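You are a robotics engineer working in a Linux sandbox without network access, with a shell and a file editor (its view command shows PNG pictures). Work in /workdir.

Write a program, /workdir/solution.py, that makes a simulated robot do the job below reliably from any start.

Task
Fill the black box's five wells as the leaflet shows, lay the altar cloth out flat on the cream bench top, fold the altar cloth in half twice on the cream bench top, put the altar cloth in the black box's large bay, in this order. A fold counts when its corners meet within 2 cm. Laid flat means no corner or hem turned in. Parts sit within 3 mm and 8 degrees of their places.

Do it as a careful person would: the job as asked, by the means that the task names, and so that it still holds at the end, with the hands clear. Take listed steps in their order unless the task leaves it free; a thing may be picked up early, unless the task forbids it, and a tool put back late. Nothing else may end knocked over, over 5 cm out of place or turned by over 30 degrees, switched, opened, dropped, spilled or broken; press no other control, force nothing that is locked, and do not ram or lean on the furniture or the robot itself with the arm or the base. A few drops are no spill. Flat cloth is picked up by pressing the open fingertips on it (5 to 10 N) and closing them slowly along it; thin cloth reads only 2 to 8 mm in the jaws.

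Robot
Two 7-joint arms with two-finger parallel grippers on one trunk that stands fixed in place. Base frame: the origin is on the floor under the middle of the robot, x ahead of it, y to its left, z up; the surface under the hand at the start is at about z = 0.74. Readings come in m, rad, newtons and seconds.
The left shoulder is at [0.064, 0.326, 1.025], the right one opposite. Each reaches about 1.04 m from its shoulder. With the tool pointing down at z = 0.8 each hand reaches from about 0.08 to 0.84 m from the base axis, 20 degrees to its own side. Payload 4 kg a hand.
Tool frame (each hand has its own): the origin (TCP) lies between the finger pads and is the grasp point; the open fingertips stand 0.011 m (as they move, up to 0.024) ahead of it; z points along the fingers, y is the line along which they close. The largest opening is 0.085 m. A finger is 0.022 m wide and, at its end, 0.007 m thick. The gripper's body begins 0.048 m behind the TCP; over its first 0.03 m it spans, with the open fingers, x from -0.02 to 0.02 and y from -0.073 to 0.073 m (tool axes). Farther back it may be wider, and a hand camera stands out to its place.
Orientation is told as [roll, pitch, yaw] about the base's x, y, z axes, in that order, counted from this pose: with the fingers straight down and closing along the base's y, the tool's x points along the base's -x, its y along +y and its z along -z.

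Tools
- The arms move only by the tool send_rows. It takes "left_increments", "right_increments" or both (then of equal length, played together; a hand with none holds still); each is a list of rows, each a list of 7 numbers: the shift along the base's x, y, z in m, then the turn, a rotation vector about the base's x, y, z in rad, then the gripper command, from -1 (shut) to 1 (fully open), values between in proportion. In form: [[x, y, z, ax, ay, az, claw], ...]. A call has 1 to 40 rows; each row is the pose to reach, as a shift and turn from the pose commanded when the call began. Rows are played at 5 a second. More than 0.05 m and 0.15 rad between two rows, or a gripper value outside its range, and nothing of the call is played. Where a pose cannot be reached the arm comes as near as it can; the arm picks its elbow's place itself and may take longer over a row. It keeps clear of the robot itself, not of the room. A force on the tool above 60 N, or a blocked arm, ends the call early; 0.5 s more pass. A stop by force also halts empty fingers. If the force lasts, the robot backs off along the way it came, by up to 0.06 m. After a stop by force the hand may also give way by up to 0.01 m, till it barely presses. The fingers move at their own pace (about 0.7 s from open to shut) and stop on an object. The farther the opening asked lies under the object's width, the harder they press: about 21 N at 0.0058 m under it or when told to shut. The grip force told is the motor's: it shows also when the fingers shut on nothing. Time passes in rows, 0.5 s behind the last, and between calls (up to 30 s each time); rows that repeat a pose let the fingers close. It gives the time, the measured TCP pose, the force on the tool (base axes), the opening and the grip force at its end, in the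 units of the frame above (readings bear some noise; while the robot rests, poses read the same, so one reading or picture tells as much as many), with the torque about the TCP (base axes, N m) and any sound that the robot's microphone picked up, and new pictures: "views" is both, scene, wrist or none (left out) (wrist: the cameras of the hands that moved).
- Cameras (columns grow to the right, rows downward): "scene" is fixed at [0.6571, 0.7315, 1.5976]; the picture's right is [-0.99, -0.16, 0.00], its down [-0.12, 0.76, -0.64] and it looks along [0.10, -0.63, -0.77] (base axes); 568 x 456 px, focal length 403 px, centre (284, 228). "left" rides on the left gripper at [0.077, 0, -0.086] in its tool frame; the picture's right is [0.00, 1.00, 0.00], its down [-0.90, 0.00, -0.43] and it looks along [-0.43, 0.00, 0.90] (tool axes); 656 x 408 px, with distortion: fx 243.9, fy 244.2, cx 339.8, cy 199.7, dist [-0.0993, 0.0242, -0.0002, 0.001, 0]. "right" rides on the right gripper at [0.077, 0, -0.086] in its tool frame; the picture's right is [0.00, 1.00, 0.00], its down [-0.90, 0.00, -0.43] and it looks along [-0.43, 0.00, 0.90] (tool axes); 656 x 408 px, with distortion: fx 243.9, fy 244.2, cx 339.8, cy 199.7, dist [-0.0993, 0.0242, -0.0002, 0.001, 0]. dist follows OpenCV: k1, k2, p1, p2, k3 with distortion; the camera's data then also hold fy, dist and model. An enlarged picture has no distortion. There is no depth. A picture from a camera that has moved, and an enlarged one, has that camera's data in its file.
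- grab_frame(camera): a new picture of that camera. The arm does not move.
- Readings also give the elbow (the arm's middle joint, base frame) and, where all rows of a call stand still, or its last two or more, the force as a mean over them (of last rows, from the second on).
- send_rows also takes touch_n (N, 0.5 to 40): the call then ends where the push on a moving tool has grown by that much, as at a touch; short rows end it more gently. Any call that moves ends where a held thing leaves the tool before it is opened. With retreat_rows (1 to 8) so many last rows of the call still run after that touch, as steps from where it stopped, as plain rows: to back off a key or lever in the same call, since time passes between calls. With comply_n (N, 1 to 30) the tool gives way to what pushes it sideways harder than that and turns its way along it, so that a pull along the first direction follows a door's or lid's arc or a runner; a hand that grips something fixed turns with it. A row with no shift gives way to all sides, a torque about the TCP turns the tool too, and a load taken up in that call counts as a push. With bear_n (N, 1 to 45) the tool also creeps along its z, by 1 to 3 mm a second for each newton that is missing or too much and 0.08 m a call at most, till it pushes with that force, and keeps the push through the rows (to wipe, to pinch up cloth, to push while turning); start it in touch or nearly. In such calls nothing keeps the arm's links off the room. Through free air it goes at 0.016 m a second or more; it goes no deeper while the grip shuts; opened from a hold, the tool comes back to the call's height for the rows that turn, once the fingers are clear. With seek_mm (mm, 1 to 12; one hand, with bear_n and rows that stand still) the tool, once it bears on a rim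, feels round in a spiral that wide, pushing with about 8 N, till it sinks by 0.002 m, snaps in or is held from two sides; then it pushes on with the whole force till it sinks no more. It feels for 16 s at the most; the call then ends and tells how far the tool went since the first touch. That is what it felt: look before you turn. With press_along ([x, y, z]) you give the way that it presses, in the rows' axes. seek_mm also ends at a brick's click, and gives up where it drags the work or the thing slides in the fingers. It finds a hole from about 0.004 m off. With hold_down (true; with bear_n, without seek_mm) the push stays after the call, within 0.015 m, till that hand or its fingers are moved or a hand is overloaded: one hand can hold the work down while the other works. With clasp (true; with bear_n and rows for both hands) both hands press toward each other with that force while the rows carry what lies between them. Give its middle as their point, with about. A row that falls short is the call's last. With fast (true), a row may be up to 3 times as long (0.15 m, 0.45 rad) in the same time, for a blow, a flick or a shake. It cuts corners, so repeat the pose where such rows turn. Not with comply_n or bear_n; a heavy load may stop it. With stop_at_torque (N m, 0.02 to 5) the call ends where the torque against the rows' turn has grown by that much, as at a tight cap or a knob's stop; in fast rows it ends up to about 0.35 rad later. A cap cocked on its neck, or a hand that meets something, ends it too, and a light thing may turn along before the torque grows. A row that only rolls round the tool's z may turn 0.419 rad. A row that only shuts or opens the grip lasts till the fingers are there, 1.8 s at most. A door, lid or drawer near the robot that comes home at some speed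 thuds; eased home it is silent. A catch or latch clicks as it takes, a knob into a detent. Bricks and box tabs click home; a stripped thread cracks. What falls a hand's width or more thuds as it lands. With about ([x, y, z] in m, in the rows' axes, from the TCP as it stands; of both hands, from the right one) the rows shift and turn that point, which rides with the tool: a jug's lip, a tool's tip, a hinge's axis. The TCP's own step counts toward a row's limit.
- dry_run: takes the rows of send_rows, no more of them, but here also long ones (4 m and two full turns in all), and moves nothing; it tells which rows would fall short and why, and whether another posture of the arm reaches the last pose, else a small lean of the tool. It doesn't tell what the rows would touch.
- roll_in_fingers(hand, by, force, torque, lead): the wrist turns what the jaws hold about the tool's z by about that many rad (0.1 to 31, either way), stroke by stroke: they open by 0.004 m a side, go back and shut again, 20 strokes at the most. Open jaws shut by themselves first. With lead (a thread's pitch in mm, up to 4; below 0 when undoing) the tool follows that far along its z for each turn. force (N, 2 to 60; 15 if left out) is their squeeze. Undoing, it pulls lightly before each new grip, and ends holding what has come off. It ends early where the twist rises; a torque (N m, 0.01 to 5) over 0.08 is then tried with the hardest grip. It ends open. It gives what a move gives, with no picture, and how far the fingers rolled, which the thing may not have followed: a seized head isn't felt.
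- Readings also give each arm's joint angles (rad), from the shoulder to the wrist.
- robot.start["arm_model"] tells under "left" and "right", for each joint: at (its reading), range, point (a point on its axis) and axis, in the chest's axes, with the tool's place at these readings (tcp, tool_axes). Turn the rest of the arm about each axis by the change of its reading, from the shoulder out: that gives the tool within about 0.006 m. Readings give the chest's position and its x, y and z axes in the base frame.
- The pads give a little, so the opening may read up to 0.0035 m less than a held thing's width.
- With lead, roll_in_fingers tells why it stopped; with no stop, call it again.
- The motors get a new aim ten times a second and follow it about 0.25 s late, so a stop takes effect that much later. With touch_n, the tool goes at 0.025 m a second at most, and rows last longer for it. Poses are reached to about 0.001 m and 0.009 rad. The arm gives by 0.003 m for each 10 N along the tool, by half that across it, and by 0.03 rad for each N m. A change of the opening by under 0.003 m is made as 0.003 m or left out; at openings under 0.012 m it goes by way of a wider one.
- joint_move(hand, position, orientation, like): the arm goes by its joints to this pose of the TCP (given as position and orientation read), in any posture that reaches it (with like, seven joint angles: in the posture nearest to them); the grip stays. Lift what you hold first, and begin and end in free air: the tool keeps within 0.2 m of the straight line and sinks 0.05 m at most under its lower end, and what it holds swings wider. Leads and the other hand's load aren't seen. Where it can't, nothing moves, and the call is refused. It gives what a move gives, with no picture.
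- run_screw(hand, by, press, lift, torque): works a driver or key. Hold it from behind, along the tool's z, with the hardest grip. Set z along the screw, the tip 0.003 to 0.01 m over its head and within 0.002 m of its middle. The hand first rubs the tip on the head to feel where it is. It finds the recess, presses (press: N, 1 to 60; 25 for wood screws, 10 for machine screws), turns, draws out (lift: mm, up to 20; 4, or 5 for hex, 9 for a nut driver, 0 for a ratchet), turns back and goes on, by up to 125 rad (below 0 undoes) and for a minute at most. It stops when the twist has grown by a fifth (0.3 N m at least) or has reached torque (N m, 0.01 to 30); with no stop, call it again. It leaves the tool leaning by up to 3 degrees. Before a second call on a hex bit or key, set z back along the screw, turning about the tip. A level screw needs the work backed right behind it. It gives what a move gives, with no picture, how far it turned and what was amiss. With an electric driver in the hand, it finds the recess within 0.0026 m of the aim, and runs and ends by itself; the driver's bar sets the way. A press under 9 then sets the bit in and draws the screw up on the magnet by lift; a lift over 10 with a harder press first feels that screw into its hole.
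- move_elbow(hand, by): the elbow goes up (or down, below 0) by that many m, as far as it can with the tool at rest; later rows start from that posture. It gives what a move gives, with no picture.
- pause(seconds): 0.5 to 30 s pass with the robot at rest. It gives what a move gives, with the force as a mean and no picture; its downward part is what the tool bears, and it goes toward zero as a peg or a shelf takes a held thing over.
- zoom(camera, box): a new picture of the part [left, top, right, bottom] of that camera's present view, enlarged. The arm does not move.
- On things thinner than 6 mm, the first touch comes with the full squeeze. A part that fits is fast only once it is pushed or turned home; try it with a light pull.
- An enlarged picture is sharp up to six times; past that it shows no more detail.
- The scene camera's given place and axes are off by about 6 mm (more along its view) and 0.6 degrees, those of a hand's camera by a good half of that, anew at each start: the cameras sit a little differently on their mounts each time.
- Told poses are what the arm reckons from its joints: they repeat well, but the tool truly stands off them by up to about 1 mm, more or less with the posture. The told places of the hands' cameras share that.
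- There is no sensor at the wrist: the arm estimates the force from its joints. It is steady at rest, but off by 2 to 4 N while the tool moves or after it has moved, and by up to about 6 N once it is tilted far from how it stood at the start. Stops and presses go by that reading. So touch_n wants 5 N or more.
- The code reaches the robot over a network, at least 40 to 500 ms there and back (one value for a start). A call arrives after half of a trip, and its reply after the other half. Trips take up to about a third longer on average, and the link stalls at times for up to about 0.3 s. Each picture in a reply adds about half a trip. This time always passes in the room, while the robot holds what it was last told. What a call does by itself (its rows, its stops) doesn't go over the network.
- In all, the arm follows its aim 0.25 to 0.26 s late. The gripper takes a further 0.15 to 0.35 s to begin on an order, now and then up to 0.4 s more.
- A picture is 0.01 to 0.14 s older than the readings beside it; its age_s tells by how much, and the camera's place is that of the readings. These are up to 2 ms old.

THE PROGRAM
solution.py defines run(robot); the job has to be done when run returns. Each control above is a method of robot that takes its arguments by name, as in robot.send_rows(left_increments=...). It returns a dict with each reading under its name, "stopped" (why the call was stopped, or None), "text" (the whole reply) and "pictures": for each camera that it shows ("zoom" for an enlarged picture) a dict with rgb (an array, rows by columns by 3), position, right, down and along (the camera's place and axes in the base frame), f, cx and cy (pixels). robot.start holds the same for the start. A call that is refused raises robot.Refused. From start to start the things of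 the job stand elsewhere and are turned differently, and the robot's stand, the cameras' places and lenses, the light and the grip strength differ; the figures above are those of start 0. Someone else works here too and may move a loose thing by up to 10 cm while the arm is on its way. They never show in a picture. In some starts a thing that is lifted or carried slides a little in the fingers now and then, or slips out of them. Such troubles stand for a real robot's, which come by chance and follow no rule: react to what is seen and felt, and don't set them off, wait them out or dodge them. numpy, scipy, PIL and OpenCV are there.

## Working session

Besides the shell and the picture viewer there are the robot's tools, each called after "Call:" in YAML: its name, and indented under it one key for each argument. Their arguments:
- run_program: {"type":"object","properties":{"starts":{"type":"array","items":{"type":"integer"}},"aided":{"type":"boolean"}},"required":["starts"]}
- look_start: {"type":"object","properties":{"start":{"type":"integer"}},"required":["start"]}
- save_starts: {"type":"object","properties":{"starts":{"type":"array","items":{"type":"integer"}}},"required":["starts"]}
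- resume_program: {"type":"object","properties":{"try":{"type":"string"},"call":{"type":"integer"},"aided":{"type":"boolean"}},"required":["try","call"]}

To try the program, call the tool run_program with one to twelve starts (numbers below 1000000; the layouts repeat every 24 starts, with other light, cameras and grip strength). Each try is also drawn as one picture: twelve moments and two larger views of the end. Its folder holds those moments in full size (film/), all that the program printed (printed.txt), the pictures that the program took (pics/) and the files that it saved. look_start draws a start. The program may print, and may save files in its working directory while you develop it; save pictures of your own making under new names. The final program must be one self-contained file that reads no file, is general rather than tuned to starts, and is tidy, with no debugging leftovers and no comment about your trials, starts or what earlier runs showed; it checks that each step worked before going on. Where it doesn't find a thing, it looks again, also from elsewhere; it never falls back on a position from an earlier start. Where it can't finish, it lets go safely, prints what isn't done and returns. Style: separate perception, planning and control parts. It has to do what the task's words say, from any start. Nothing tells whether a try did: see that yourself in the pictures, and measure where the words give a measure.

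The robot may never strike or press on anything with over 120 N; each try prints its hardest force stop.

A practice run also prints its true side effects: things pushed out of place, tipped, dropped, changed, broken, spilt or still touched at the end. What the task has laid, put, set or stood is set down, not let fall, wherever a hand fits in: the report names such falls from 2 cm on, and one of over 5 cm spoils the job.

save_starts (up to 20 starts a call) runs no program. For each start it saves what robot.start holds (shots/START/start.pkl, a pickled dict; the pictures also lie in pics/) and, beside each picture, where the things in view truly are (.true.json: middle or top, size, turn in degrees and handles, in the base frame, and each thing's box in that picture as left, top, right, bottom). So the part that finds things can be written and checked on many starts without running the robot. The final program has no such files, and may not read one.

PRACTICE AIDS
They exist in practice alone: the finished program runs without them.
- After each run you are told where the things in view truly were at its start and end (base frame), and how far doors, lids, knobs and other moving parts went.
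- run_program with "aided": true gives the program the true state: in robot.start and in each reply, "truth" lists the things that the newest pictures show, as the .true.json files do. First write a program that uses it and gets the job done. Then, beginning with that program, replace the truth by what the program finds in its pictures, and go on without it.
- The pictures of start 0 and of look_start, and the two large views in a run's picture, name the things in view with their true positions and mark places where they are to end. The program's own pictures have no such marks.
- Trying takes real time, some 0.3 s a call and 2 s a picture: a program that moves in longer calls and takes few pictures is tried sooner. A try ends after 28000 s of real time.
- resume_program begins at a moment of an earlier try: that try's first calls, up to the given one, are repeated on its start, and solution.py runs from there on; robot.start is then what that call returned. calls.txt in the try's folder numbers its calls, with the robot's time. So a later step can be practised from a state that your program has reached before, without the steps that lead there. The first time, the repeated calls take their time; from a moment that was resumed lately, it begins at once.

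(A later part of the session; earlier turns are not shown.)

```bash
cd /workdir; cat src/f2_plan_cloth.py
```

```text
# ======================================================================================
# Planning: the cloth
# ======================================================================================

TOUCH_Z = 0.765     # of the TCP when the fingertips stand on the bench
HELD_BELOW = 0.018  # from the TCP down to the pinched cloth
TIGHT, ROOMY = 0.004, 0.02  # reach to spare for a move to be made now, and for one that is only foreseen
CORNER_INSET, CORNER_LEAN, TAUT_SPAN = 0.035, 0.35, 0.245
WIPE_INSET, WIPE_BEYOND = 0.028, 0.008


@dataclass(frozen=True)
class Sweep:
    """How held cloth is lifted and laid down again."""
    lift: tuple       # the held line's shift toward the trailing side, and its height, before it travels
    waypoints: tuple  # its distance from where it ends, its height, the hands' tilt, and their further swing for reach
    lead: float       # the laid cloth reaches from this far before the held line
    trail: float      # to this far behind it
    width: float
    border: float     # bench left free before it


HANG = Sweep((0.0, 1.0), ((0.4, 1.2, 0.3, 1.1), (0.36, 1.12, 0.3, 1.0), (0.2, 0.95, 0.3, 0.8), (0.05, 0.81, 0.15, 0.5),
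                          (0.0, 0.773, 0.0, 0.5)), 0.03, 0.39, 0.22, 0.05)
SPREAD = Sweep((0.0, 0.95), ((0.3, 1.075, 0.5, 1.0), (0.28, 1.035, 0.5, 1.0), (0.16, 0.915, 0.4, 0.8),
                             (0.05, 0.805, 0.15, 0.4), (0.0, 0.771, 0.0, 0.3)), 0.025, 0.291, 0.316, 0.025)
FIRST_FOLD = Sweep((0.0, 0.9), ((0.19, 0.935, 0.0, 0.5), (0.175, 0.905, 0.0, 0.5), (0.12, 0.845, 0.0, 0.4),
                                (0.05, 0.795, 0.0, 0.3), (0.0, 0.772, 0.0, 0.2)), 0.016, 0.142, 0.316, 0.02)


@dataclass(frozen=True)
class Flap:
    """A part of a stack that is slid out over the bench's edge, to be taken by its faces."""
    ends: tuple    # choices of the corners round the flap, with those opposite
    length: float  # of the cloth between the jaws
    play: float    # it may overhang by this much more


SHORT_END = Flap((([1, 2], [3, 0]), ([3, 0], [1, 2])), 0.019, 0.007)
OPEN_CORNER = Flap((([0], [2]),), 0.036, 0.009)
EDGE_TILT, EDGE_OPEN, EDGE_GAP, EDGE_DIP = 1.0, 0.07, 0.004, 0.043
FLAP_FALL = 0.036  # how far beyond the fingertips the held end comes to lie
SLIDE_LAG, SLIDE_LAG_TURN = 0.003, 0.03  # of a stack behind the fingertips that slide it
HALF_Z, QUARTER_Z = BENCH_Z + 0.005, BENCH_Z + 0.008


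@dataclass
class Carry:
    """One hand's poses for taking a flap, lifting it, laying it down and drawing away with this opening;
    and where the cloth then lies."""
    hand: str
    grip: list
    lift: list
    lay: list
    leave: list
    opening: float
    patch: np.ndarray


def tipped(way, angle):
    """The turn that swings downward fingers toward this bearing."""
    return turn(-angle * heading(way + PI / 2))


def by_tips(point, way, tilt, side, opening=0.0):
    """The pose with the lower fingertip at the point. The fingers tilt toward `way` and close in that upright plane."""
    axes = tipped(way, tilt) @ tool(way + side * PI / 2)
    across = np.cos(tilt) * heading(way) + np.sin(tilt) * UP
    return point + opening / 2 * across - (0.024 - 1.6 * opening ** 2) * axes[:, 2], axes


def tips_route(hand, stations, side, margin):
    """The poses for these stations (point, way, least tilt, greatest tilt), or None if one is out of reach."""
    route = [next((pose for pose in (by_tips(point, way, tilt, side) for tilt in np.arange(least, most + 0.01, 0.05))
                   if spare_reach(hand, *pose) > margin), None) for point, way, least, most in stations]
    return route if all(route) else None


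def hands_apart(poses):
    """Whether the two arms with their hands and cameras keep clear of each other, uncrossed."""
    if len(poses) < 2:
        return True
    balls = []
    for hand in HANDS:
        at, axes = poses[hand]
        wrist = at - WRIST_TO_TCP * axes[:, 2]
        elbow = wrist - FOREARM * forearm_way(wrist - SHOULDER[hand])
        balls.append(np.vstack([np.linspace(wrist, elbow, 6), np.linspace(elbow, SHOULDER[hand], 7)[1:3],
                                at - np.outer((0.05, 0.12, 0.18, 0.24), axes[:, 2]), at + axes @ CAMERA_SEAT]))
    radii = np.array([0.053] * 8 + [0.04, 0.042, 0.048, 0.048, 0.03])
    gaps = np.linalg.norm(balls[0][:, None] - balls[1], axis=-1) - radii[:, None] - radii
    return gaps.min() > 0 and balls[0][0, 1] > balls[1][0, 1] - 0.04


@dataclass
class Pinch:
    """Where the fingers gather a ridge of cloth, the bearing of the ridge on the camera's side and the lean along it."""
    point: np.ndarray
    facing: float
    lean: float

    def pose(self, z=TOUCH_Z):
        return at_height(self.point, z), tool(self.facing, self.lean)


def pinches_along(hand, point, ridge, leans, margin):
    """The pinches in reach whose fingers lean along the ridge by these angles; the camera stays on the upper side."""
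    options = [Pinch(point, wrap(ridge + flip), lean * np.cos(flip)) for lean in leans for flip in (0.0, PI)]
    return [pinch for pinch in options if pinch.lean > -0.2 and reaches(hand, *pinch.pose(), margin)]


@dataclass
class Hold:
    """The pinches {hand: Pinch} that hold the cloth, and a frame on their line that heads the way it is to trail."""
    pinches: dict
    line: Frame

    def poses(self, line, z, tilt, slack, margin):
        """The hands' poses with the held line brought to `line` at this height, or None."""
        poses = {}
        for hand, pinch in self.pinches.items():
            point = line.point(*self.line.local(pinch.point), z - HELD_BELOW)
            held = -HELD_BELOW * pinch.pose()[1][2]
            axes = tipped(line.yaw, tilt) @ tool(pinch.facing + line.yaw - self.line.yaw, pinch.lean)
            swings = (tipped(bearing(point - SHOULDER[hand]), swing) @ axes for swing in np.arange(0, slack + 0.01, 0.1))
            poses[hand] = next(((point - swung @ held, swung) for swung in swings
                                if spare_reach(hand, point - swung @ held, swung) > margin), None)
            if not poses[hand]:
                return None
        return poses if hands_apart(poses) else None

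    def route(self, goal, sweep, margin):
        """The hands' poses from the lift on until the cloth is laid with its held line on `goal`, or None."""
        back, top, tilt, slack = sweep.waypoints[0]
        swing, lifted = wrap(goal.yaw - self.line.yaw), self.line.point(sweep.lift[0], 0, 0)
        stations = [(Frame((1 - share) * lifted + share * goal.point(back, 0, 0), self.line.yaw + share * swing),
                     top if share else sweep.lift[1], share * tilt, slack)
                    for share in np.linspace(0, 1, 3 + int(abs(swing) / 0.45))[:-1]]
        stations += [(Frame(goal.point(back, 0, 0), goal.yaw), *rest) for back, *rest in sweep.waypoints]
        route = []
        for station in reversed(stations):
            route.insert(0, self.poses(*station, margin))
            if not route[0]:
                return None
        return route


def footprint(goal, sweep, trail=None):
    """The laid cloth's corners, counter-clockwise from the left end of the held side."""
    lead, trail, half = -sweep.lead, trail or sweep.trail, sweep.width / 2
    return np.array([goal.point(*corner, goal.origin[2]) for corner in ((lead, half), (lead, -half), (trail, -half), (trail, half))])


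class Layout:
    """Plans where on the bench the cloth is worked, so that each later step stays in reach."""

    def __init__(self, bench, box, box_hand, usual):
        """With `usual`, only the leans of the hands that suit each step best are tried."""
        self.bench, self.box, self.box_hand, self.usual = bench, box, box_hand, usual
        self.places, self.foreseen = {}, {}

    def leans(self, best, others):
        return best if self.usual else best + others

    def is_free(self, quad, border=0.01, gap=0.04):
        """Whether the four-sided patch lies on the bench's front half, this far from its edge and from the box."""
        rim = np.vstack([np.linspace(a, b, 8) for a, b in zip(quad, np.roll(quad, 1, 0))])
        wells = np.array([well_of(self.box, part) for part in PARTS])
        aheads = self.bench.local(rim)[:, 0]
        return (border < aheads.min() and aheads.max() < 0.38 and box_clearance(self.box, rim).min() > gap
                and np.linalg.norm(rim[:, None] - wells, axis=-1).min() > 0.11)

    def is_clear(self, point):
        """Whether fingertips can press here: on the bench beside the box, or well inside its bay."""
        return (0.012 < self.bench.local(point)[0] < 0.38 and box_clearance(self.box, point) > 0.05
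                or np.abs(self.box.local(point)).max() < BAY_HALF - 0.055)

    def goals(self, sweep):
        """Free places for the held line, those first that lie near the robot with the cloth trailing away from it."""
        if sweep not in self.places:
            options, depth = [], sweep.lead + sweep.trail
            for quarter, ahead, left in itertools.product(range(4), (0.0, 0.035, 0.08), np.arange(-0.6, 0.61, 0.03)):
                way = self.bench.yaw + quarter * PI / 2
                middle = self.bench.point(sweep.border + ahead + (sweep.width if quarter % 2 else depth) / 2, left, BENCH_Z)
                goal = Frame(middle + (sweep.lead - depth / 2) * heading(way), way)
                if self.is_free(footprint(goal, sweep, max(sweep.trail, sweep.waypoints[1][0]))):
                    options.append((abs(middle[1]) + 2 * ahead + 0.2 * abs(wrap(way)), goal))
            self.places[sweep] = [goal for _, goal in sorted(options, key=lambda option: option[0])]
        return self.places[sweep]

    def allows(self, step, quad):
        """Whether a later step could be planned, with reach to spare, for cloth that lies on this patch."""
        key = step, quad.round(3).tobytes()
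        if key not in self.foreseen:
            self.foreseen[key] = bool(step(self, quad, ROOMY))
        return self.foreseen[key]

    def lay(self, hold, sweep, margin, then=None):
        """A goal and the route that lays the held cloth there, such that the step `then` can follow; or None."""
        if hold.poses(hold.line, sweep.lift[1], 0.0, sweep.waypoints[0][3], margin):
            for goal in self.goals(sweep):
                route = hold.route(goal, sweep, margin)
                if route and (not then or self.allows(then, footprint(goal, sweep))):
                    return goal, route
        return None

    def landing(self, point):
        """Places where hanging cloth can be set down, the nearest to this point first."""
        spots = self.bench.grid([0.1], np.arange(-0.5, 0.51, 0.03), BENCH_Z)[0]
        return sorted(spots, key=lambda spot: span(spot, point) + (box_clearance(self.box, spot) < 0.18))

    # ---- spreading

    def corner_pinches(self, hand, corner):
        point = corner.point + CORNER_INSET * heading(corner.inward)
        return [pinch for askew in (0.0, 0.5, -0.5) if self.is_clear(point) for pinch in
                pinches_along(hand, point, corner.inward + askew, (CORNER_LEAN, 0.1, 0.6, -0.35, -0.6), TIGHT)]

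    @staticmethod
    def squared(pinches, corners, width):
        """The hold on two corners, counter-clockwise {hand: Corner}, as it is once their edge is this wide."""
        first, second = (pinches[hand].point for hand in corners)
        line, square = Frame((first + second) / 2, bearing(second - first) + PI / 2), {}
        for (hand, corner), side in zip(corners.items(), (1, -1)):
            flipped = np.cos(pinches[hand].facing - corner.inward) < 0
            square[hand] = Pinch(line.point(0, side * width / 2, 0), line.yaw - side * PI / 4 + PI * flipped,
                                 0.0 if flipped else CORNER_LEAN)
        return Hold(square, line)

    def spread(self, first, second):
        """Which hand takes which of two neighbouring corners, and how: ({hand: Corner}, {hand: Pinch}) or None."""
        for hands in sorted(itertools.permutations(HANDS), key=lambda hands: (second.point - first.point)[1] * OUTWARD[hands[0]]):
            corners = dict(zip(hands, (first, second)))
            for pair in itertools.product(*(self.corner_pinches(hand, corners[hand])[:4] for hand in hands)):
                pinches = dict(zip(hands, pair))
                hold = self.squared(pinches, corners, TAUT_SPAN)
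                if (hands_apart({hand: pinch.pose() for hand, pinch in pinches.items()})
                        and all(turns_freely(hand, pinches[hand], hold.pinches[hand]) for hand in hands)
                        and hold.poses(hold.line, 0.86, 0.0, 0.6, TIGHT) and self.lay_flat(hold)):
                    return corners, pinches
        return None

    def choose_pair(self, outline, attempt):
        """The most promising spread. Later attempts draw lots between close ones, so that none repeats for ever."""
        corners, lots = [corner for corner in outline.corners() if corner.merit > 0.5], np.random.default_rng(attempt)
        pairs = [(first, second) for first, second in zip(corners, corners[1:] + corners[:1])
                 if 0.19 < span(first.point, second.point) < CLOTH_SIDE + 0.015 and outline.area > 0.4 * CLOTH_SIDE ** 2]
        pairs.sort(key=lambda pair: -pair[0].merit - pair[1].merit - 0.1 * attempt * lots.random()
                   - 0.2 * np.sin(self.bench.yaw - bearing(pair[1].point - pair[0].point)))
        return next(filter(None, itertools.starmap(self.spread, pairs)), None)

    def choose_one(self, outline, attempt):
        """The hold on a corner, or failing that on any clear place, with the goal and route that lay the cloth out."""
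        lots = np.random.default_rng(attempt)
        corners = sorted(outline.corners(), key=lambda corner: -corner.merit - 0.1 * attempt * lots.random())
        inside = [Corner(outline.middle + share * (point - outline.middle), bearing(outline.middle - point), 0.0)
                  for share in (0.3, 0.7) for point in outline.points[::30]]
        for corner in corners + inside:
            for hand in sorted(HANDS, key=lambda hand: span(corner.point, SHOULDER[hand])):
                for pinch in self.corner_pinches(hand, corner)[:1]:
                    hold = Hold({hand: pinch}, Frame(pinch.point, corner.inward))
                    plan = self.lay(hold, HANG, TIGHT)
                    if plan:
                        return hold, *plan
        return None

    def wipe(self, hand, corner, goal):
        """The poses that slide the corner under the fingertips until it lies like the goal, or None."""
        ends = [end.point + WIPE_INSET * heading(end.inward) for end in (corner, goal)]
        swing, poses = np.clip(wrap(goal.inward - corner.inward), -1.2, 1.2), []
        for share in np.linspace(0, 1, 4):
            at = at_height((1 - share) * ends[0] + share * ends[1], TOUCH_Z)
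            away, facing = bearing(at - SHOULDER[hand]), bearing(ends[0] - SHOULDER[hand]) + (share - 0.5) * swing
            leaning = (tipped(away, lean) @ tool(facing) for lean in (0.25, 0.38, 0.5, 0.65, 0.8) if self.is_clear(at))
            poses.append(next(((at, axes) for axes in leaning if reaches(hand, at, axes, TIGHT)), None))
        return poses if all(poses) else None

    def wipes(self, moves):
        """Hands for the first of these moves (corner, goal) that one can make, and for a second along with it."""
        options = [(hand, self.wipe(hand, *move), move[0]) for move in moves
                   for hand in sorted(HANDS, key=lambda hand: -OUTWARD[hand] * (move[1].point - moves[0][1].point)[1]
                                      + 0.01 * span(move[1].point, SHOULDER[hand]))]
        options = [option for option in options if option[1]]
        for first, second in itertools.combinations(options, 2):
            if first[2] is options[0][2] and first[2] is not second[2] and first[0] != second[0] and all(
                    hands_apart({first[0]: one, second[0]: other}) for one, other in zip(first[1], second[1])):
                return {first[0]: first[1], second[0]: second[1]}
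        return {options[0][0]: options[0][1]} if options else None

    def draw_out(self, outline):
        """The wipe that draws a plain, outlying corner of the heap along the bench, to the side where there is room."""
        left = self.bench.local(outline.middle)[1]
        side = np.sign(self.bench.local(self.box.origin)[1] + 0.45 - left)
        outlying = [(corner.merit + 5 * out, corner) for corner in outline.corners()
                    for out in [side * (self.bench.local(corner.point)[1] - left)] if out > 0.03 and corner.merit > 0.6]
        for (_, corner), length in itertools.product(sorted(outlying, key=lambda option: -option[0]), (0.3, 0.25, 0.2)):
            goal = self.bench.point(0.16, left + side * length, BENCH_Z)
            wipes = self.wipes([(corner, Corner(goal, bearing(outline.middle - goal), 1.0))])
            if wipes:
                return wipes
        return None

    def square_up(self, outline):
        """The wipes that draw two opposite corners of the outline apart, onto a square that can be folded."""
        corners = outline.four_corners()
        if not corners:
            return None
        points = np.array([corner.point for corner in corners])
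        near = self.bench.local(points.mean(0))[1]
        for left in sorted(np.arange(-0.6, 0.61, 0.015), key=lambda left: abs(left - near)):
            square = footprint(Frame(self.bench.point(SPREAD.border + SPREAD.lead, left, BENCH_Z), self.bench.yaw), SPREAD)
            if self.is_free(square) and self.allows(Layout.first_fold, square):
                square = in_order_of(points, square)
                outward = (square - square.mean(0)) / span(square[0], square.mean(0))
                gains = ((square - points) * outward).sum(1) + 0.3 * np.linalg.norm(square - points, axis=1)
                order = np.argsort(-gains - 100 * (gains + np.roll(gains, 2)))
                return self.wipes([(corners[k], Corner(square[k] + WIPE_BEYOND * outward[k], bearing(-outward[k]), 1.0))
                                   for k in order])
        return None

    def lay_flat(self, hold):
        return self.lay(hold, SPREAD, TIGHT, Layout.first_fold)

    # ---- folding

    @staticmethod
    def holds_across(ends, insets, leans, shift, margin):
        """The two-hand holds on the line between these ends; each hand's leans count inward. The half that comes
        to lie on top takes the shorter way round the crease, so the line is shifted toward it."""
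        way = bearing(ends[1] - ends[0])
        orders = sorted(itertools.permutations(HANDS), key=lambda hands: np.sin(way) * OUTWARD[hands[0]])
        for hands, trailing in itertools.product(orders, (way + PI / 2, way - PI / 2)):
            line = np.array(ends) + shift * heading(trailing)
            options = [pinches_along(hand, end + inset * heading(inward), inward, choice, margin)[:2]
                       for hand, end, inset, inward, choice in zip(hands, line, insets, (way, way + PI), leans)]
            for pair in itertools.product(*options):
                if hands_apart({hand: pinch.pose() for hand, pinch in zip(hands, pair)}):
                    yield Hold(dict(zip(hands, pair)), Frame(line.mean(0), trailing))

    def first_fold(self, quad, margin):
        """The hold, goal and route that fold the flat cloth, or None."""
        middles, leans = (quad + np.roll(quad, -1, 0)) / 2, self.leans((0.35, 0.5), (0.15, -0.1, -0.35))
        holds = [hold for k in (0, 1) for hold in self.holds_across(middles[k::2], (0.026, 0.026), (leans, leans), 0.003, margin)]
        for hold in sorted(holds, key=lambda hold: -np.cos(hold.line.yaw - self.bench.yaw)):
            plan = self.lay(hold, FIRST_FOLD, margin, Layout.slide_half)
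            if plan:
                return hold, *plan
        return None

    def slide(self, quad, middle, swing, margin):
        """The hand and poses that slide the stack under the fingertips to this place and turn it so far; or None."""
        start, left = quad.mean(0), self.bench.local(middle)[1]
        pivots = [(start + middle) / 2] * int(abs(swing) < 0.3)
        pivots += [self.bench.point(span(quad[0], start), left + shift, BENCH_Z) for shift in (0, 0.04, -0.04, 0.08, -0.08)]
        shares = np.r_[0, np.linspace(0.15, 1, 1 + int(abs(swing) / 0.4)), 1] * (swing + SLIDE_LAG_TURN * np.tanh(10 * swing))
        for leans, pivot in itertools.product(((0.0,), (0.0, 0.15, -0.15, 0.3, -0.3, 0.45)), pivots):
            points = [start, *[pivot] * (len(shares) - 2), middle + SLIDE_LAG * unit(at_height(middle - pivot, 0) + 1e-9)]
            if not all(self.is_free(moved(quad, *station), -0.06, 0.02) for station in list(zip(points, shares))[1:]):
                continue
            for hand, aside in itertools.product(sorted(HANDS, key=lambda hand: span(pivot, SHOULDER[hand])), (0, 0.5, -0.5)):
                facing = bearing(pivot - SHOULDER[hand]) - 0.25 * OUTWARD[hand] - swing / 2 + aside
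                poses = [next((pose for pose in (pressing(point, facing + share, lean) for lean in leans)
                               if reaches(hand, *pose, margin)), None) for point, share in zip(points, shares)]
                if all(poses):
                    return hand, poses
        return None

    def slide_out(self, quad, flap, then, margin):
        """The slide that makes the flap overhang where the step `then` can follow, and the patch after it; or None."""
        options, here = [], self.bench.local(quad.mean(0))[1]
        for (near, far), left in itertools.product(flap.ends, np.r_[here, np.arange(-0.6, 0.61, 0.03)]):
            near, far = quad[near].mean(0), quad[far].mean(0)
            swing = wrap(self.bench.yaw - bearing(far - near))
            middle = self.bench.point(span(near, far) / 2 - flap.length - EDGE_GAP, left, BENCH_Z)
            options.append((abs(left - here) + 0.1 * abs(swing), middle, swing))
        for _, middle, swing in sorted(options, key=lambda option: option[0]):
            patch = moved(quad, middle, swing)
            slide = self.is_free(patch, -0.06) and then(self, patch, margin + 0.008) and self.slide(quad, middle, swing, margin)
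            if slide:
                return *slide, patch
        return None

    def slide_half(self, quad, margin):
        return self.slide_out(quad, SHORT_END, Layout.second_fold, margin)

    def slide_quarter(self, quad, margin):
        return self.slide_out(quad, OPEN_CORNER, Layout.stow, margin)

    def lip(self, quad, flap):
        """If the flap overhangs as it should: a frame where the fingertips meet on it, and the corners opposite."""
        near, far = min(flap.ends, key=lambda ends: self.bench.local(quad[ends[0]].mean(0))[0])
        end, way = quad[near].mean(0), bearing(quad[far].mean(0) - quad[near].mean(0))
        depth = -self.bench.local(end)[0] - EDGE_GAP
        if abs(wrap(way - self.bench.yaw)) > 0.12 or not -0.006 < depth - flap.length < flap.play:
            return None, far
        return Frame(at_height(end + min(depth, flap.length) * heading(way), BENCH_Z + 0.002), way), far

    @staticmethod
    def edge_grip(hand, lip, side, margin):
        """The poses that bring the lower finger in under the flap, raise it and shut the jaws; or None."""
        grip = [by_tips(lip.point(ahead, 0, lip.origin[2] + rise), lip.yaw, EDGE_TILT, side, opening)
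                for ahead, rise, opening in ((-0.035, 0.02, EDGE_OPEN), (-0.035, -EDGE_DIP, EDGE_OPEN),
                                             (0, -EDGE_DIP, EDGE_OPEN), (0, 0, EDGE_OPEN), (0, 0.003, 0.0))]
        return grip if all(spare_reach(hand, *pose) > margin for pose in grip) else None

    def second_fold(self, quad, margin):
        """The carry that lays the half's overhanging end on its other one, or None. The crease joins the first two corners."""
        lip, far = self.lip(quad, SHORT_END)
        if not lip:
            return None
        end = lip.local(quad[far].mean(0))[0]
        arm = CLOTH_SIDE / 2 - FLAP_FALL
        stations = [(lip.point(end - CLOTH_SIDE / 2 + ahead * arm, 0, HALF_Z + rise * arm), lip.yaw, tilt, tilt + 0.25)
                    for ahead, rise, tilt in ((-0.63, 0.68, 0.7), (0, 1.05, 0.3), (0.63, 0.65, 0.25), (1, 0.115, 0.25))]
        creased = (quad[[1, 3]] + quad[[0, 2]]) / 2
        patch = np.array([quad[3], quad[0], *creased] if 3 in far else [quad[2], *creased[::-1], quad[1]])
        for hand in sorted(HANDS, key=lambda hand: span(lip.origin, SHOULDER[hand])):
            side = -OUTWARD[hand]
            grip, route = self.edge_grip(hand, lip, side, margin), tips_route(hand, stations, side, margin + 0.03)
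            if grip and route:
                at, axes = route[-1]
                leave = [(at + ahead * heading(lip.yaw) + rise * UP, axes) for ahead, rise in ((0.02, 0.008), (0.03, 0.05))]
                return Carry(hand, grip, route[:2], route[2:], leave, 0.04, patch + (QUARTER_Z - patch[0, 2]) * UP)
        return None

    def stow(self, quad, margin):
        """The carry that takes the quarter by its first corner, where all layers end, and trails it across the bay
        toward the wells; or None."""
        hand, (lip, _) = self.box_hand, self.lip(quad, OPEN_CORNER)
        if not lip:
            return None
        side = max((1, -1), key=lambda side: np.cos(self.box.yaw + side * 0.75 * PI - self.bench.yaw))
        bay = Frame(self.box.origin, self.box.yaw + side * 0.75 * PI)
        stations = [(lip.point(0.05, 0, 0.847), lip.yaw, 0.75, 0.9), (lip.point(0.11, 0, 0.98), lip.yaw, 0.45, 0.8)]
        stations += [(bay.point(ahead, 0, z), bay.yaw, tilt, tilt + slack) for ahead, z, tilt, slack in (
            (0.07, 0.98, 0.45, 0.45), (0.1, 0.93, 0.45, 0.45), (0.084, 0.908, 0.45, 0.4), (0.036, 0.86, 0.45, 0.3),
            (-0.012, 0.806, 0.4, 0.2), (-0.053, 0.764, 0.3, 0.1))]
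        grip, route = self.edge_grip(hand, lip, side, margin), tips_route(hand, stations, side, margin)
        if not (grip and route):
            return None
        leave = [(route[-1][0] + rise * UP, route[-1][1]) for rise in (0.008, 0.07)]
        patch = moved(quad + 0.005 * UP, bay.origin, bay.yaw - lip.yaw)
        return Carry(hand, grip, route[:3], route[3:], leave, 0.025, patch)


def pressing(point, facing, lean):
    """The pose whose wide open fingertips stand on either side of the point."""
    return at_height(point - 0.017 * np.sin(lean) * heading(facing), TOUCH_Z), tool(facing, lean)


def turns_freely(hand, before, after):
    """Whether the wrist gets from one pinch's facing to the other's the short way round."""
    return abs(free_facing(hand, *before.pose(), before.facing) - free_facing(hand, *after.pose(), after.facing)) < PI
```

```bash
cd /workdir; cat src/e2_cloth.py src/b_reach.py src/c_control.py src/g_eyes.py
```

```text
# ======================================================================================
# Perception: the cloth
# ======================================================================================

CLOTH_SIDE = 0.316
OUTLINE_STEP = 0.002


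@dataclass
class Corner:
    """A pointed place of the cloth's outline, the bearing of its bisector, and how much it looks like a true corner."""
    point: np.ndarray
    inward: float
    merit: float


@dataclass
class Outline:
    """The cloth's outline, counter-clockwise in even steps, and which of its points are no hidden stretch."""
    points: np.ndarray
    sure: np.ndarray

    @property
    def area(self):
        return cv2.contourArea(self.points[:, :2].astype(np.float32))

    @property
    def middle(self):
        moments = cv2.moments(self.points[:, :2].astype(np.float32))
        return np.array([moments["m10"] / moments["m00"], moments["m01"] / moments["m00"], self.points[0, 2]])

    def chords(self, length):
        """From each point, the vectors to the points this far on and this far back."""
        count = round(length / OUTLINE_STEP)
        return np.roll(self.points, -count, 0) - self.points, np.roll(self.points, count, 0) - self.points

    def angles(self, length):
        on, back = self.chords(length)
        return (np.arctan2(back[:, 1], back[:, 0]) - np.arctan2(on[:, 1], on[:, 0])) % (2 * PI)

    def corners(self):
        """The pointed places, in their order round the outline."""
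        fine, coarse, (on, back) = self.angles(0.01), self.angles(0.034), self.chords(0.034)
        sharpness, corners = fine + self.angles(0.02), []
        for index in np.flatnonzero((fine < 2.15) & (coarse < 2.2)):
            near = np.arange(index - 10, index + 11) % len(fine)
            if sharpness[index] == sharpness[near].min() and self.sure[near[4:-4]].mean() > 0.8:
                blunt, rounded = coarse[index] - PI / 2, fine[index] - min(coarse[index], PI / 2)
                merit = 1 - max(0.8 * blunt, -0.3 * blunt) - 1.2 * max(rounded - 0.25, 0)
                corners.append(Corner(self.points[index], bearing(unit(on[index]) + unit(back[index])), merit))
        return [corner for corner in corners if corner.merit > 0]

    def four_corners(self):
        """The four pointed places that are likeliest to be the corners of a mostly open cloth, or None."""
        def merit(corners):
            points = np.array([corner.point for corner in corners])
            area = cv2.contourArea(points[:, :2].astype(np.float32)) / self.area
            return sum(corner.merit for corner in corners) + 3 * area if sides_of(points).max() < CLOTH_SIDE + 0.02 else 0

        best = max(itertools.combinations(self.corners(), 4), key=merit, default=None)
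        return best if best and merit(best) > 3.8 else None

    def quad(self):
        """The corners of the four-sided figure that the outline is nearest to, counter-clockwise."""
        quad = np.c_[cv2.boxPoints(cv2.minAreaRect((self.points[:, :2] * 1000).astype(np.float32))) / 1000,
                     np.full(4, self.points[0, 2])]
        for reach in (0.03, 0.012):
            refined = []
            for before, corner, after in zip(np.roll(quad, 1, 0), quad, np.roll(quad, -1, 0)):
                normals, offsets = [], []
                for other in (before, after):
                    side = Frame(corner, bearing(other - corner))
                    along, off = side.local(self.points).T
                    used = self.sure & (along > 0.016) & (along < 0.085) & (np.abs(off) < reach)
                    slope, offset = np.polyfit(along[used], off[used], 1) if used.sum() > 12 else (0.0, 0.0)
                    normals.append(heading(side.yaw + PI / 2 + np.arctan(slope))[:2])
                    offsets.append(normals[-1] @ side.point(0, offset, 0)[:2])
                refined.append(at_height(np.linalg.lstsq(np.array(normals), offsets, rcond=None)[0], corner[2]))
            quad = np.array(refined)
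        return quad

    def departures(self, quad):
        """How far each point strays from the four-sided figure."""
        return np.abs(beyond(quad, self.points))


def sides_of(quad):
    return np.linalg.norm(np.roll(quad, -1, 0) - quad, axis=1)


def beyond(quad, points):
    """How far each point lies outside the convex, counter-clockwise figure; below 0 it lies inside."""
    normals = np.cross(np.roll(quad, -1, 0) - quad, UP) / sides_of(quad)[:, None]
    return ((points[:, None] - quad) * normals).sum(-1).max(1)


def moved(quad, middle, swing):
    return at_height(middle, quad[0, 2]) + (quad - quad.mean(0)) @ turn(swing * UP).T


def in_order_of(model, quad):
    """The same corners, beginning with the one that answers to the model's first."""
    return max((np.roll(quad, k, 0) for k in range(4)), key=lambda rolled: (rolled * (model - model.mean(0))).sum())


def find_cloth(view, z=BENCH_Z + 0.002):
    """The outline of the purple cloth with its gold print, as it lies at this height; or None."""
    purple = tidied(view.mask("purple"), 1, 0)
    pieces = blobs(purple, 300)
    if not pieces:
        return None
    size = view.pixel_size(view.on_level(pieces[0].mean(0), z))
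    hull = cv2.morphologyEx(purple.astype(np.uint8), cv2.MORPH_CLOSE, disc(0.02 / size)) > 0
    cloth = tidied(purple | (hull & view.mask("print", "dark")), 0, max(2, 0.004 / size))
    pixels = max(cv2.findContours(cloth.astype(np.uint8), cv2.RETR_EXTERNAL, cv2.CHAIN_APPROX_NONE)[0],
                 key=cv2.contourArea)[:, 0].astype(float)
    pixels = np.mean([np.roll(pixels, shift, 0) for shift in range(-1, 2)], 0)
    points = view.on_level(pixels, z)
    if cv2.contourArea(points[:, :2].astype(np.float32), oriented=True) < 0:
        points = points[::-1]
    lengths = np.r_[0, np.cumsum(np.linalg.norm(np.diff(points, axis=0), axis=1))]
    marks = np.arange(0, lengths[-1], OUTLINE_STEP)
    outline = Outline(np.column_stack([np.interp(marks, lengths, column) for column in points.T]), None)
    if not 0.005 < outline.area < 0.13:
        return None
    on, back = outline.chords(0.006)
    beside = view.project(outline.points + np.cross(on - back, UP) * max(0.4, 4 * size / 0.012))
    outline.sure = view.inside(beside) & (view.sample(view.mask("ground", "print").astype(np.float32), beside[None])[0] > 0.5)
    return outline


def lies_flat(outline):
    """Whether the outline is the cloth's whole square, with no corner or hem turned in."""
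    quad = outline.quad()
    tips = np.linalg.norm(outline.points[:, None] - quad, axis=-1).min(0)
    return (outline.area > 0.94 * CLOTH_SIDE ** 2 and sides_of(quad).min() > 0.95 * CLOTH_SIDE
            and tips.max() < 0.008 and outline.departures(quad).max() < 0.009 and outline.sure.mean() > 0.85)


def neat_quad(outline, model):
    """The outline's corners in the model's order if no layer stands out from a patch of the model's size, or None."""
    quad = in_order_of(model, outline.quad())
    excess = sides_of(quad) - sides_of(model)
    log("neat?", sides_of(quad), outline.departures(quad).max(), quad[:, :2])  # DEV
    return quad if -0.02 < excess.min() and excess.max() < 0.016 and outline.departures(quad).max() < 0.016 else None


def fit_patch(outline, model, bench):
    """The model patch moved onto the outline, of which a part may droop over the bench's edge; None if they differ."""
    points = outline.points[outline.sure & (bench.local(outline.points)[:, 0] > 0.01)]
    if len(points) * OUTLINE_STEP < 0.6 * sides_of(model).sum():
        return None
    fit = least_squares(lambda move: beyond(moved(model, move, move[2]), points), [*outline.middle[:2], 0.0],
                        loss="soft_l1", f_scale=0.002)
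    log("fit", fit.x, np.percentile(np.abs(fit.fun), [50, 90, 100]))  # DEV
    return moved(model, fit.x, fit.x[2]) if np.percentile(np.abs(fit.fun), 90) < 0.008 else None

# ======================================================================================
# Planning: reach
# ======================================================================================

SHOULDER = {"left": np.array([0.06, 0.33, 1.025]), "right": np.array([0.06, -0.33, 1.025])}
OUTWARD = {"left": 1.0, "right": -1.0}
WRIST_TO_TCP, UPPER_ARM, FOREARM = 0.3095, 0.42, 0.314
CAMERA_SEAT = np.array([0.077, 0.0, -0.086])
PLUMB_LEAN = 0.445  # the lean at which a hand's camera looks straight down


def nearer_hand(point):
    return min(HANDS, key=lambda hand: span(point, SHOULDER[hand]))


def rest_pose(hand):
    return SHOULDER[hand] + [0.38, 0.1 * OUTWARD[hand], 0.0], tool(0.0, 0.2)


def wrist_offset(hand, at, axes):
    return at - WRIST_TO_TCP * axes[:, 2] - SHOULDER[hand]


def forearm_bearing(hand, at, axes):
    return bearing(wrist_offset(hand, at, axes) + 0.05 * heading(0.0)) - 0.25 * OUTWARD[hand]


def free_facing(hand, at, axes, facing):
    """The same facing, counted within the last joint's range."""
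    middle = forearm_bearing(hand, at, axes)
    return middle + wrap(facing - middle)


def forearm_way(wrist):
    """The forearm's direction, elbow up, with the wrist at this offset from the shoulder."""
    length, level = np.linalg.norm(wrist), np.hypot(wrist[0], wrist[1])
    dip = np.arccos(np.clip((length ** 2 + FOREARM ** 2 - UPPER_ARM ** 2) / (2 * length * FOREARM), -1, 1))
    slope = np.arctan2(wrist[2], level) - dip
    return np.array([wrist[0] / level * np.cos(slope), wrist[1] / level * np.cos(slope), np.sin(slope)])


def spare_reach(hand, at, axes):
    """The room in metres that the pose leaves to the arm's nearest limit; below 0 it is out of reach."""
    wrist = wrist_offset(hand, at, axes)
    length = np.linalg.norm(wrist)
    if length > UPPER_ARM + FOREARM:
        return UPPER_ARM + FOREARM - 0.004 - length
    bend = np.arccos(np.clip(forearm_way(wrist) @ axes[:, 2], -1, 1))
    twist = abs(wrap(swing_and_facing(axes)[1] - forearm_bearing(hand, at, axes)))
    return min(UPPER_ARM + FOREARM - 0.004 - length, length - 0.27, 0.2 * (2.0 - bend), 0.2 * (2.6 - twist))


def easy_posture(hand, at):
    inward = -OUTWARD[hand] * bearing(at - SHOULDER[hand])
    return [inward - 0.4, 0.6, -0.6, 1.4, 0.3, 1.5, -0.4]


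def viewpoint(hand, target, distance, facings, leans=(PLUMB_LEAN, 0.6, 0.75, 0.9, 1.05, 1.2), ahead=0.0):
    """The first pose in reach whose camera has the target at this distance, `ahead` rad above its axis."""
    for lean, facing in itertools.product(leans, facings):
        axes = tool(facing, lean)
        slant = lean - PLUMB_LEAN + ahead
        camera = target + distance * (np.cos(slant) * UP - np.sin(slant) * heading(facing))
        at = camera - axes @ CAMERA_SEAT
        if spare_reach(hand, at, axes) > 0.005:
            return at, axes
    return None


# ======================================================================================
# Control: the arms
# ======================================================================================


@dataclass
class Step:
    """A waypoint of one hand. What is None stays as it is."""
    at: object = None
    axes: object = None
    opening: object = None
    rows: int = 1


class Arms:
    """Moves the hands through absolute poses and keeps the latest readings."""

    def __init__(self, robot):
        self.robot = robot
        self.reading = robot.start
        self.asked = {hand: FULL_OPEN if self.opening(hand) > 0.08 else 0.0 if self.opening(hand) < 0.01
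                      else self.opening(hand) for hand in HANDS}

    def place(self, hand):
        return np.array(self.reading[hand + "_position"], float)

    def axes(self, hand):
        return Rotation.from_euler("xyz", self.reading[hand + "_orientation"]).as_matrix() @ TOOL_DOWN

    def opening(self, hand):
        return self.reading[hand + "_opening"]

    def force(self, hand):
        return np.array(self.reading[hand + "_contact_force"], float)

    def poses(self, paths, speed=0.048, spin=0.14):
        """One pose for each row and hand. The hands pass their waypoints together, and each
        wrist turns the way that stays clear of its last joint's end."""
        now, poses = {}, {hand: [] for hand in paths}
        for hand in paths:
            swing, facing = swing_and_facing(self.axes(hand))
            now[hand] = np.r_[self.place(hand), swing, free_facing(hand, self.place(hand), self.axes(hand), facing),
                              self.asked[hand]]
        for steps in itertools.zip_longest(*paths.values(), fillvalue=Step()):
            goal, count = {}, 1
            for hand, step in zip(paths, steps):
                new = now[hand].copy()
                if step.at is not None:
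                    new[:3] = step.at
                if step.axes is not None:
                    new[3:6], facing = swing_and_facing(step.axes)
                    new[6] = free_facing(hand, new[:3], step.axes, facing)
                if step.opening is not None:
                    new[7] = step.opening
                change = new - now[hand]
                angle = np.linalg.norm(change[3:6] + UP * change[6]) * (1 + 0.4 * np.linalg.norm(new[3:6]))
                count = max(count, step.rows, int(np.ceil(np.linalg.norm(change[:3]) / speed - 1e-6)),
                            int(np.ceil(angle / spin - 1e-6)))
                goal[hand] = new
            for hand in paths:
                for state in np.linspace(now[hand], goal[hand], count + 1)[1:]:
                    poses[hand].append((state[:3], turn(state[3:6]) @ tool(state[6]), state[7]))
            now = goal
        return poses

    @staticmethod
    def _rows(poses, place, axes):
        return [[*map(float, at - place), *map(float, Rotation.from_matrix(to @ axes.T).as_rotvec()),
                 float(np.clip(2 * opening / FULL_OPEN - 1, -1, 1))] for at, to, opening in poses]

    def move(self, paths, speed=0.048, spin=0.14, **options):
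        """Play the waypoints {hand: [Step]}. True if nothing stopped the call or fell short."""
        poses = self.poses(paths, speed, spin)
        base = {hand: (self.place(hand), self.axes(hand)) for hand in paths}
        total = len(next(iter(poses.values())))
        for first in range(0, total, 40):
            part = {hand: poses[hand][first:first + 40] for hand in paths}
            rows = {hand + "_increments": self._rows(part[hand], *base[hand]) for hand in paths}
            self.reading = self.robot.send_rows(**rows, **options)
            if self.reading["stopped"] or "out of reach" in self.reading["text"]:
                "changed by as much" in (self.reading["stopped"] or "") or log("stop", self.reading["stopped"], [l for l in self.reading["text"].split("\n") if "reach" in l])  # DEV
                return False
            for hand in paths:
                base[hand], self.asked[hand] = part[hand][-1][:2], part[hand][-1][2]
        return True

    def go(self, hand, *steps, **options):
        return self.move({hand: list(steps)}, **options)

    def travel(self, hand, at, axes, height, opening=None):
        """Go to the pose by way of this height, or higher where either end lies higher."""
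        here, steps = self.place(hand), []
        if here[2] < height - 0.005:
            steps.append(Step(at_height(here, height)))
        steps.append(Step(at_height(at, max(at[2], height)), axes, opening))
        if at[2] < height:
            steps.append(Step(at))
        return self.go(hand, *steps)

    def settle(self, hand, at, axes):
        """Take out what is left between the measured pose and the wanted one."""
        for _ in range(2):
            slant = np.linalg.norm(Rotation.from_matrix(axes @ self.axes(hand).T).as_rotvec())
            if np.linalg.norm(self.place(hand) - at) > 0.0004 or slant > 0.006:
                self.go(hand, Step(at, axes))

    def reset_posture(self, hand, at, axes):
        """Go by the joints into the elbow-up posture with the wrist mid-range."""
        angles = Rotation.from_matrix(axes @ TOOL_DOWN).as_euler("xyz")
        self.reading = self.robot.joint_move(hand=hand, position=list(map(float, at)),
                                             orientation=list(map(float, angles)), like=easy_posture(hand, at))

    def wait(self, seconds):
        self.reading = self.robot.pause(seconds=seconds)


class Eyes:
    """Takes pictures with the hands' cameras and keeps what is known about these."""

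    def __init__(self, robot, arms):
        self.robot, self.arms = robot, arms
        self.mount = {hand: np.zeros(6) for hand in HANDS}
        self.lens = {hand: robot.start["pictures"][hand] for hand in HANDS}
        self.white = {hand: bench_colour(self.lens[hand]["rgb"]) for hand in HANDS}
        self.seat = {}
        for hand in HANDS:
            view, axes = View(self.lens[hand]), arms.axes(hand)
            self.seat[hand] = axes.T @ (view.origin - arms.place(hand)), axes.T @ view.axes

    def view(self, hand, picture):
        return View(picture, self.mount[hand], self.white[hand])

    def expected(self, hand):
        """The camera as it stands now, without a new picture."""
        shift, axes = (self.arms.axes(hand) @ part for part in self.seat[hand])
        return self.view(hand, {**self.lens[hand], "position": self.arms.place(hand) + shift,
                                "right": axes[:, 0], "down": axes[:, 1], "along": axes[:, 2]})

    def look(self, hand, rebalance=False):
        """A new picture. With `rebalance` the bench top in it sets the camera's white."""
        picture = self.robot.grab_frame(camera=hand)["pictures"][hand]
        if rebalance:
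            self.white[hand] = bench_colour(picture["rgb"])
        return self.view(hand, picture)

    def close_up(self, hand, points, margin):
        """An enlarged picture that holds these points with a margin in metres round them."""
        camera = self.expected(hand)
        points = np.reshape(points, (-1, 3))
        pixels, margin = camera.project(points), margin / camera.pixel_size(points.mean(0))
        low, high = pixels.min(0) - margin, pixels.max(0) + margin
        half = min(max(np.max((high - low) / camera.size), 1 / 6), 1) * camera.size / 2
        middle = np.clip((low + high) / 2, half, camera.size - half)
        box = [int(v) for v in (*(middle - half), *(middle + half))]
        return self.view(hand, self.robot.zoom(camera=hand, box=box)["pictures"]["zoom"])
```

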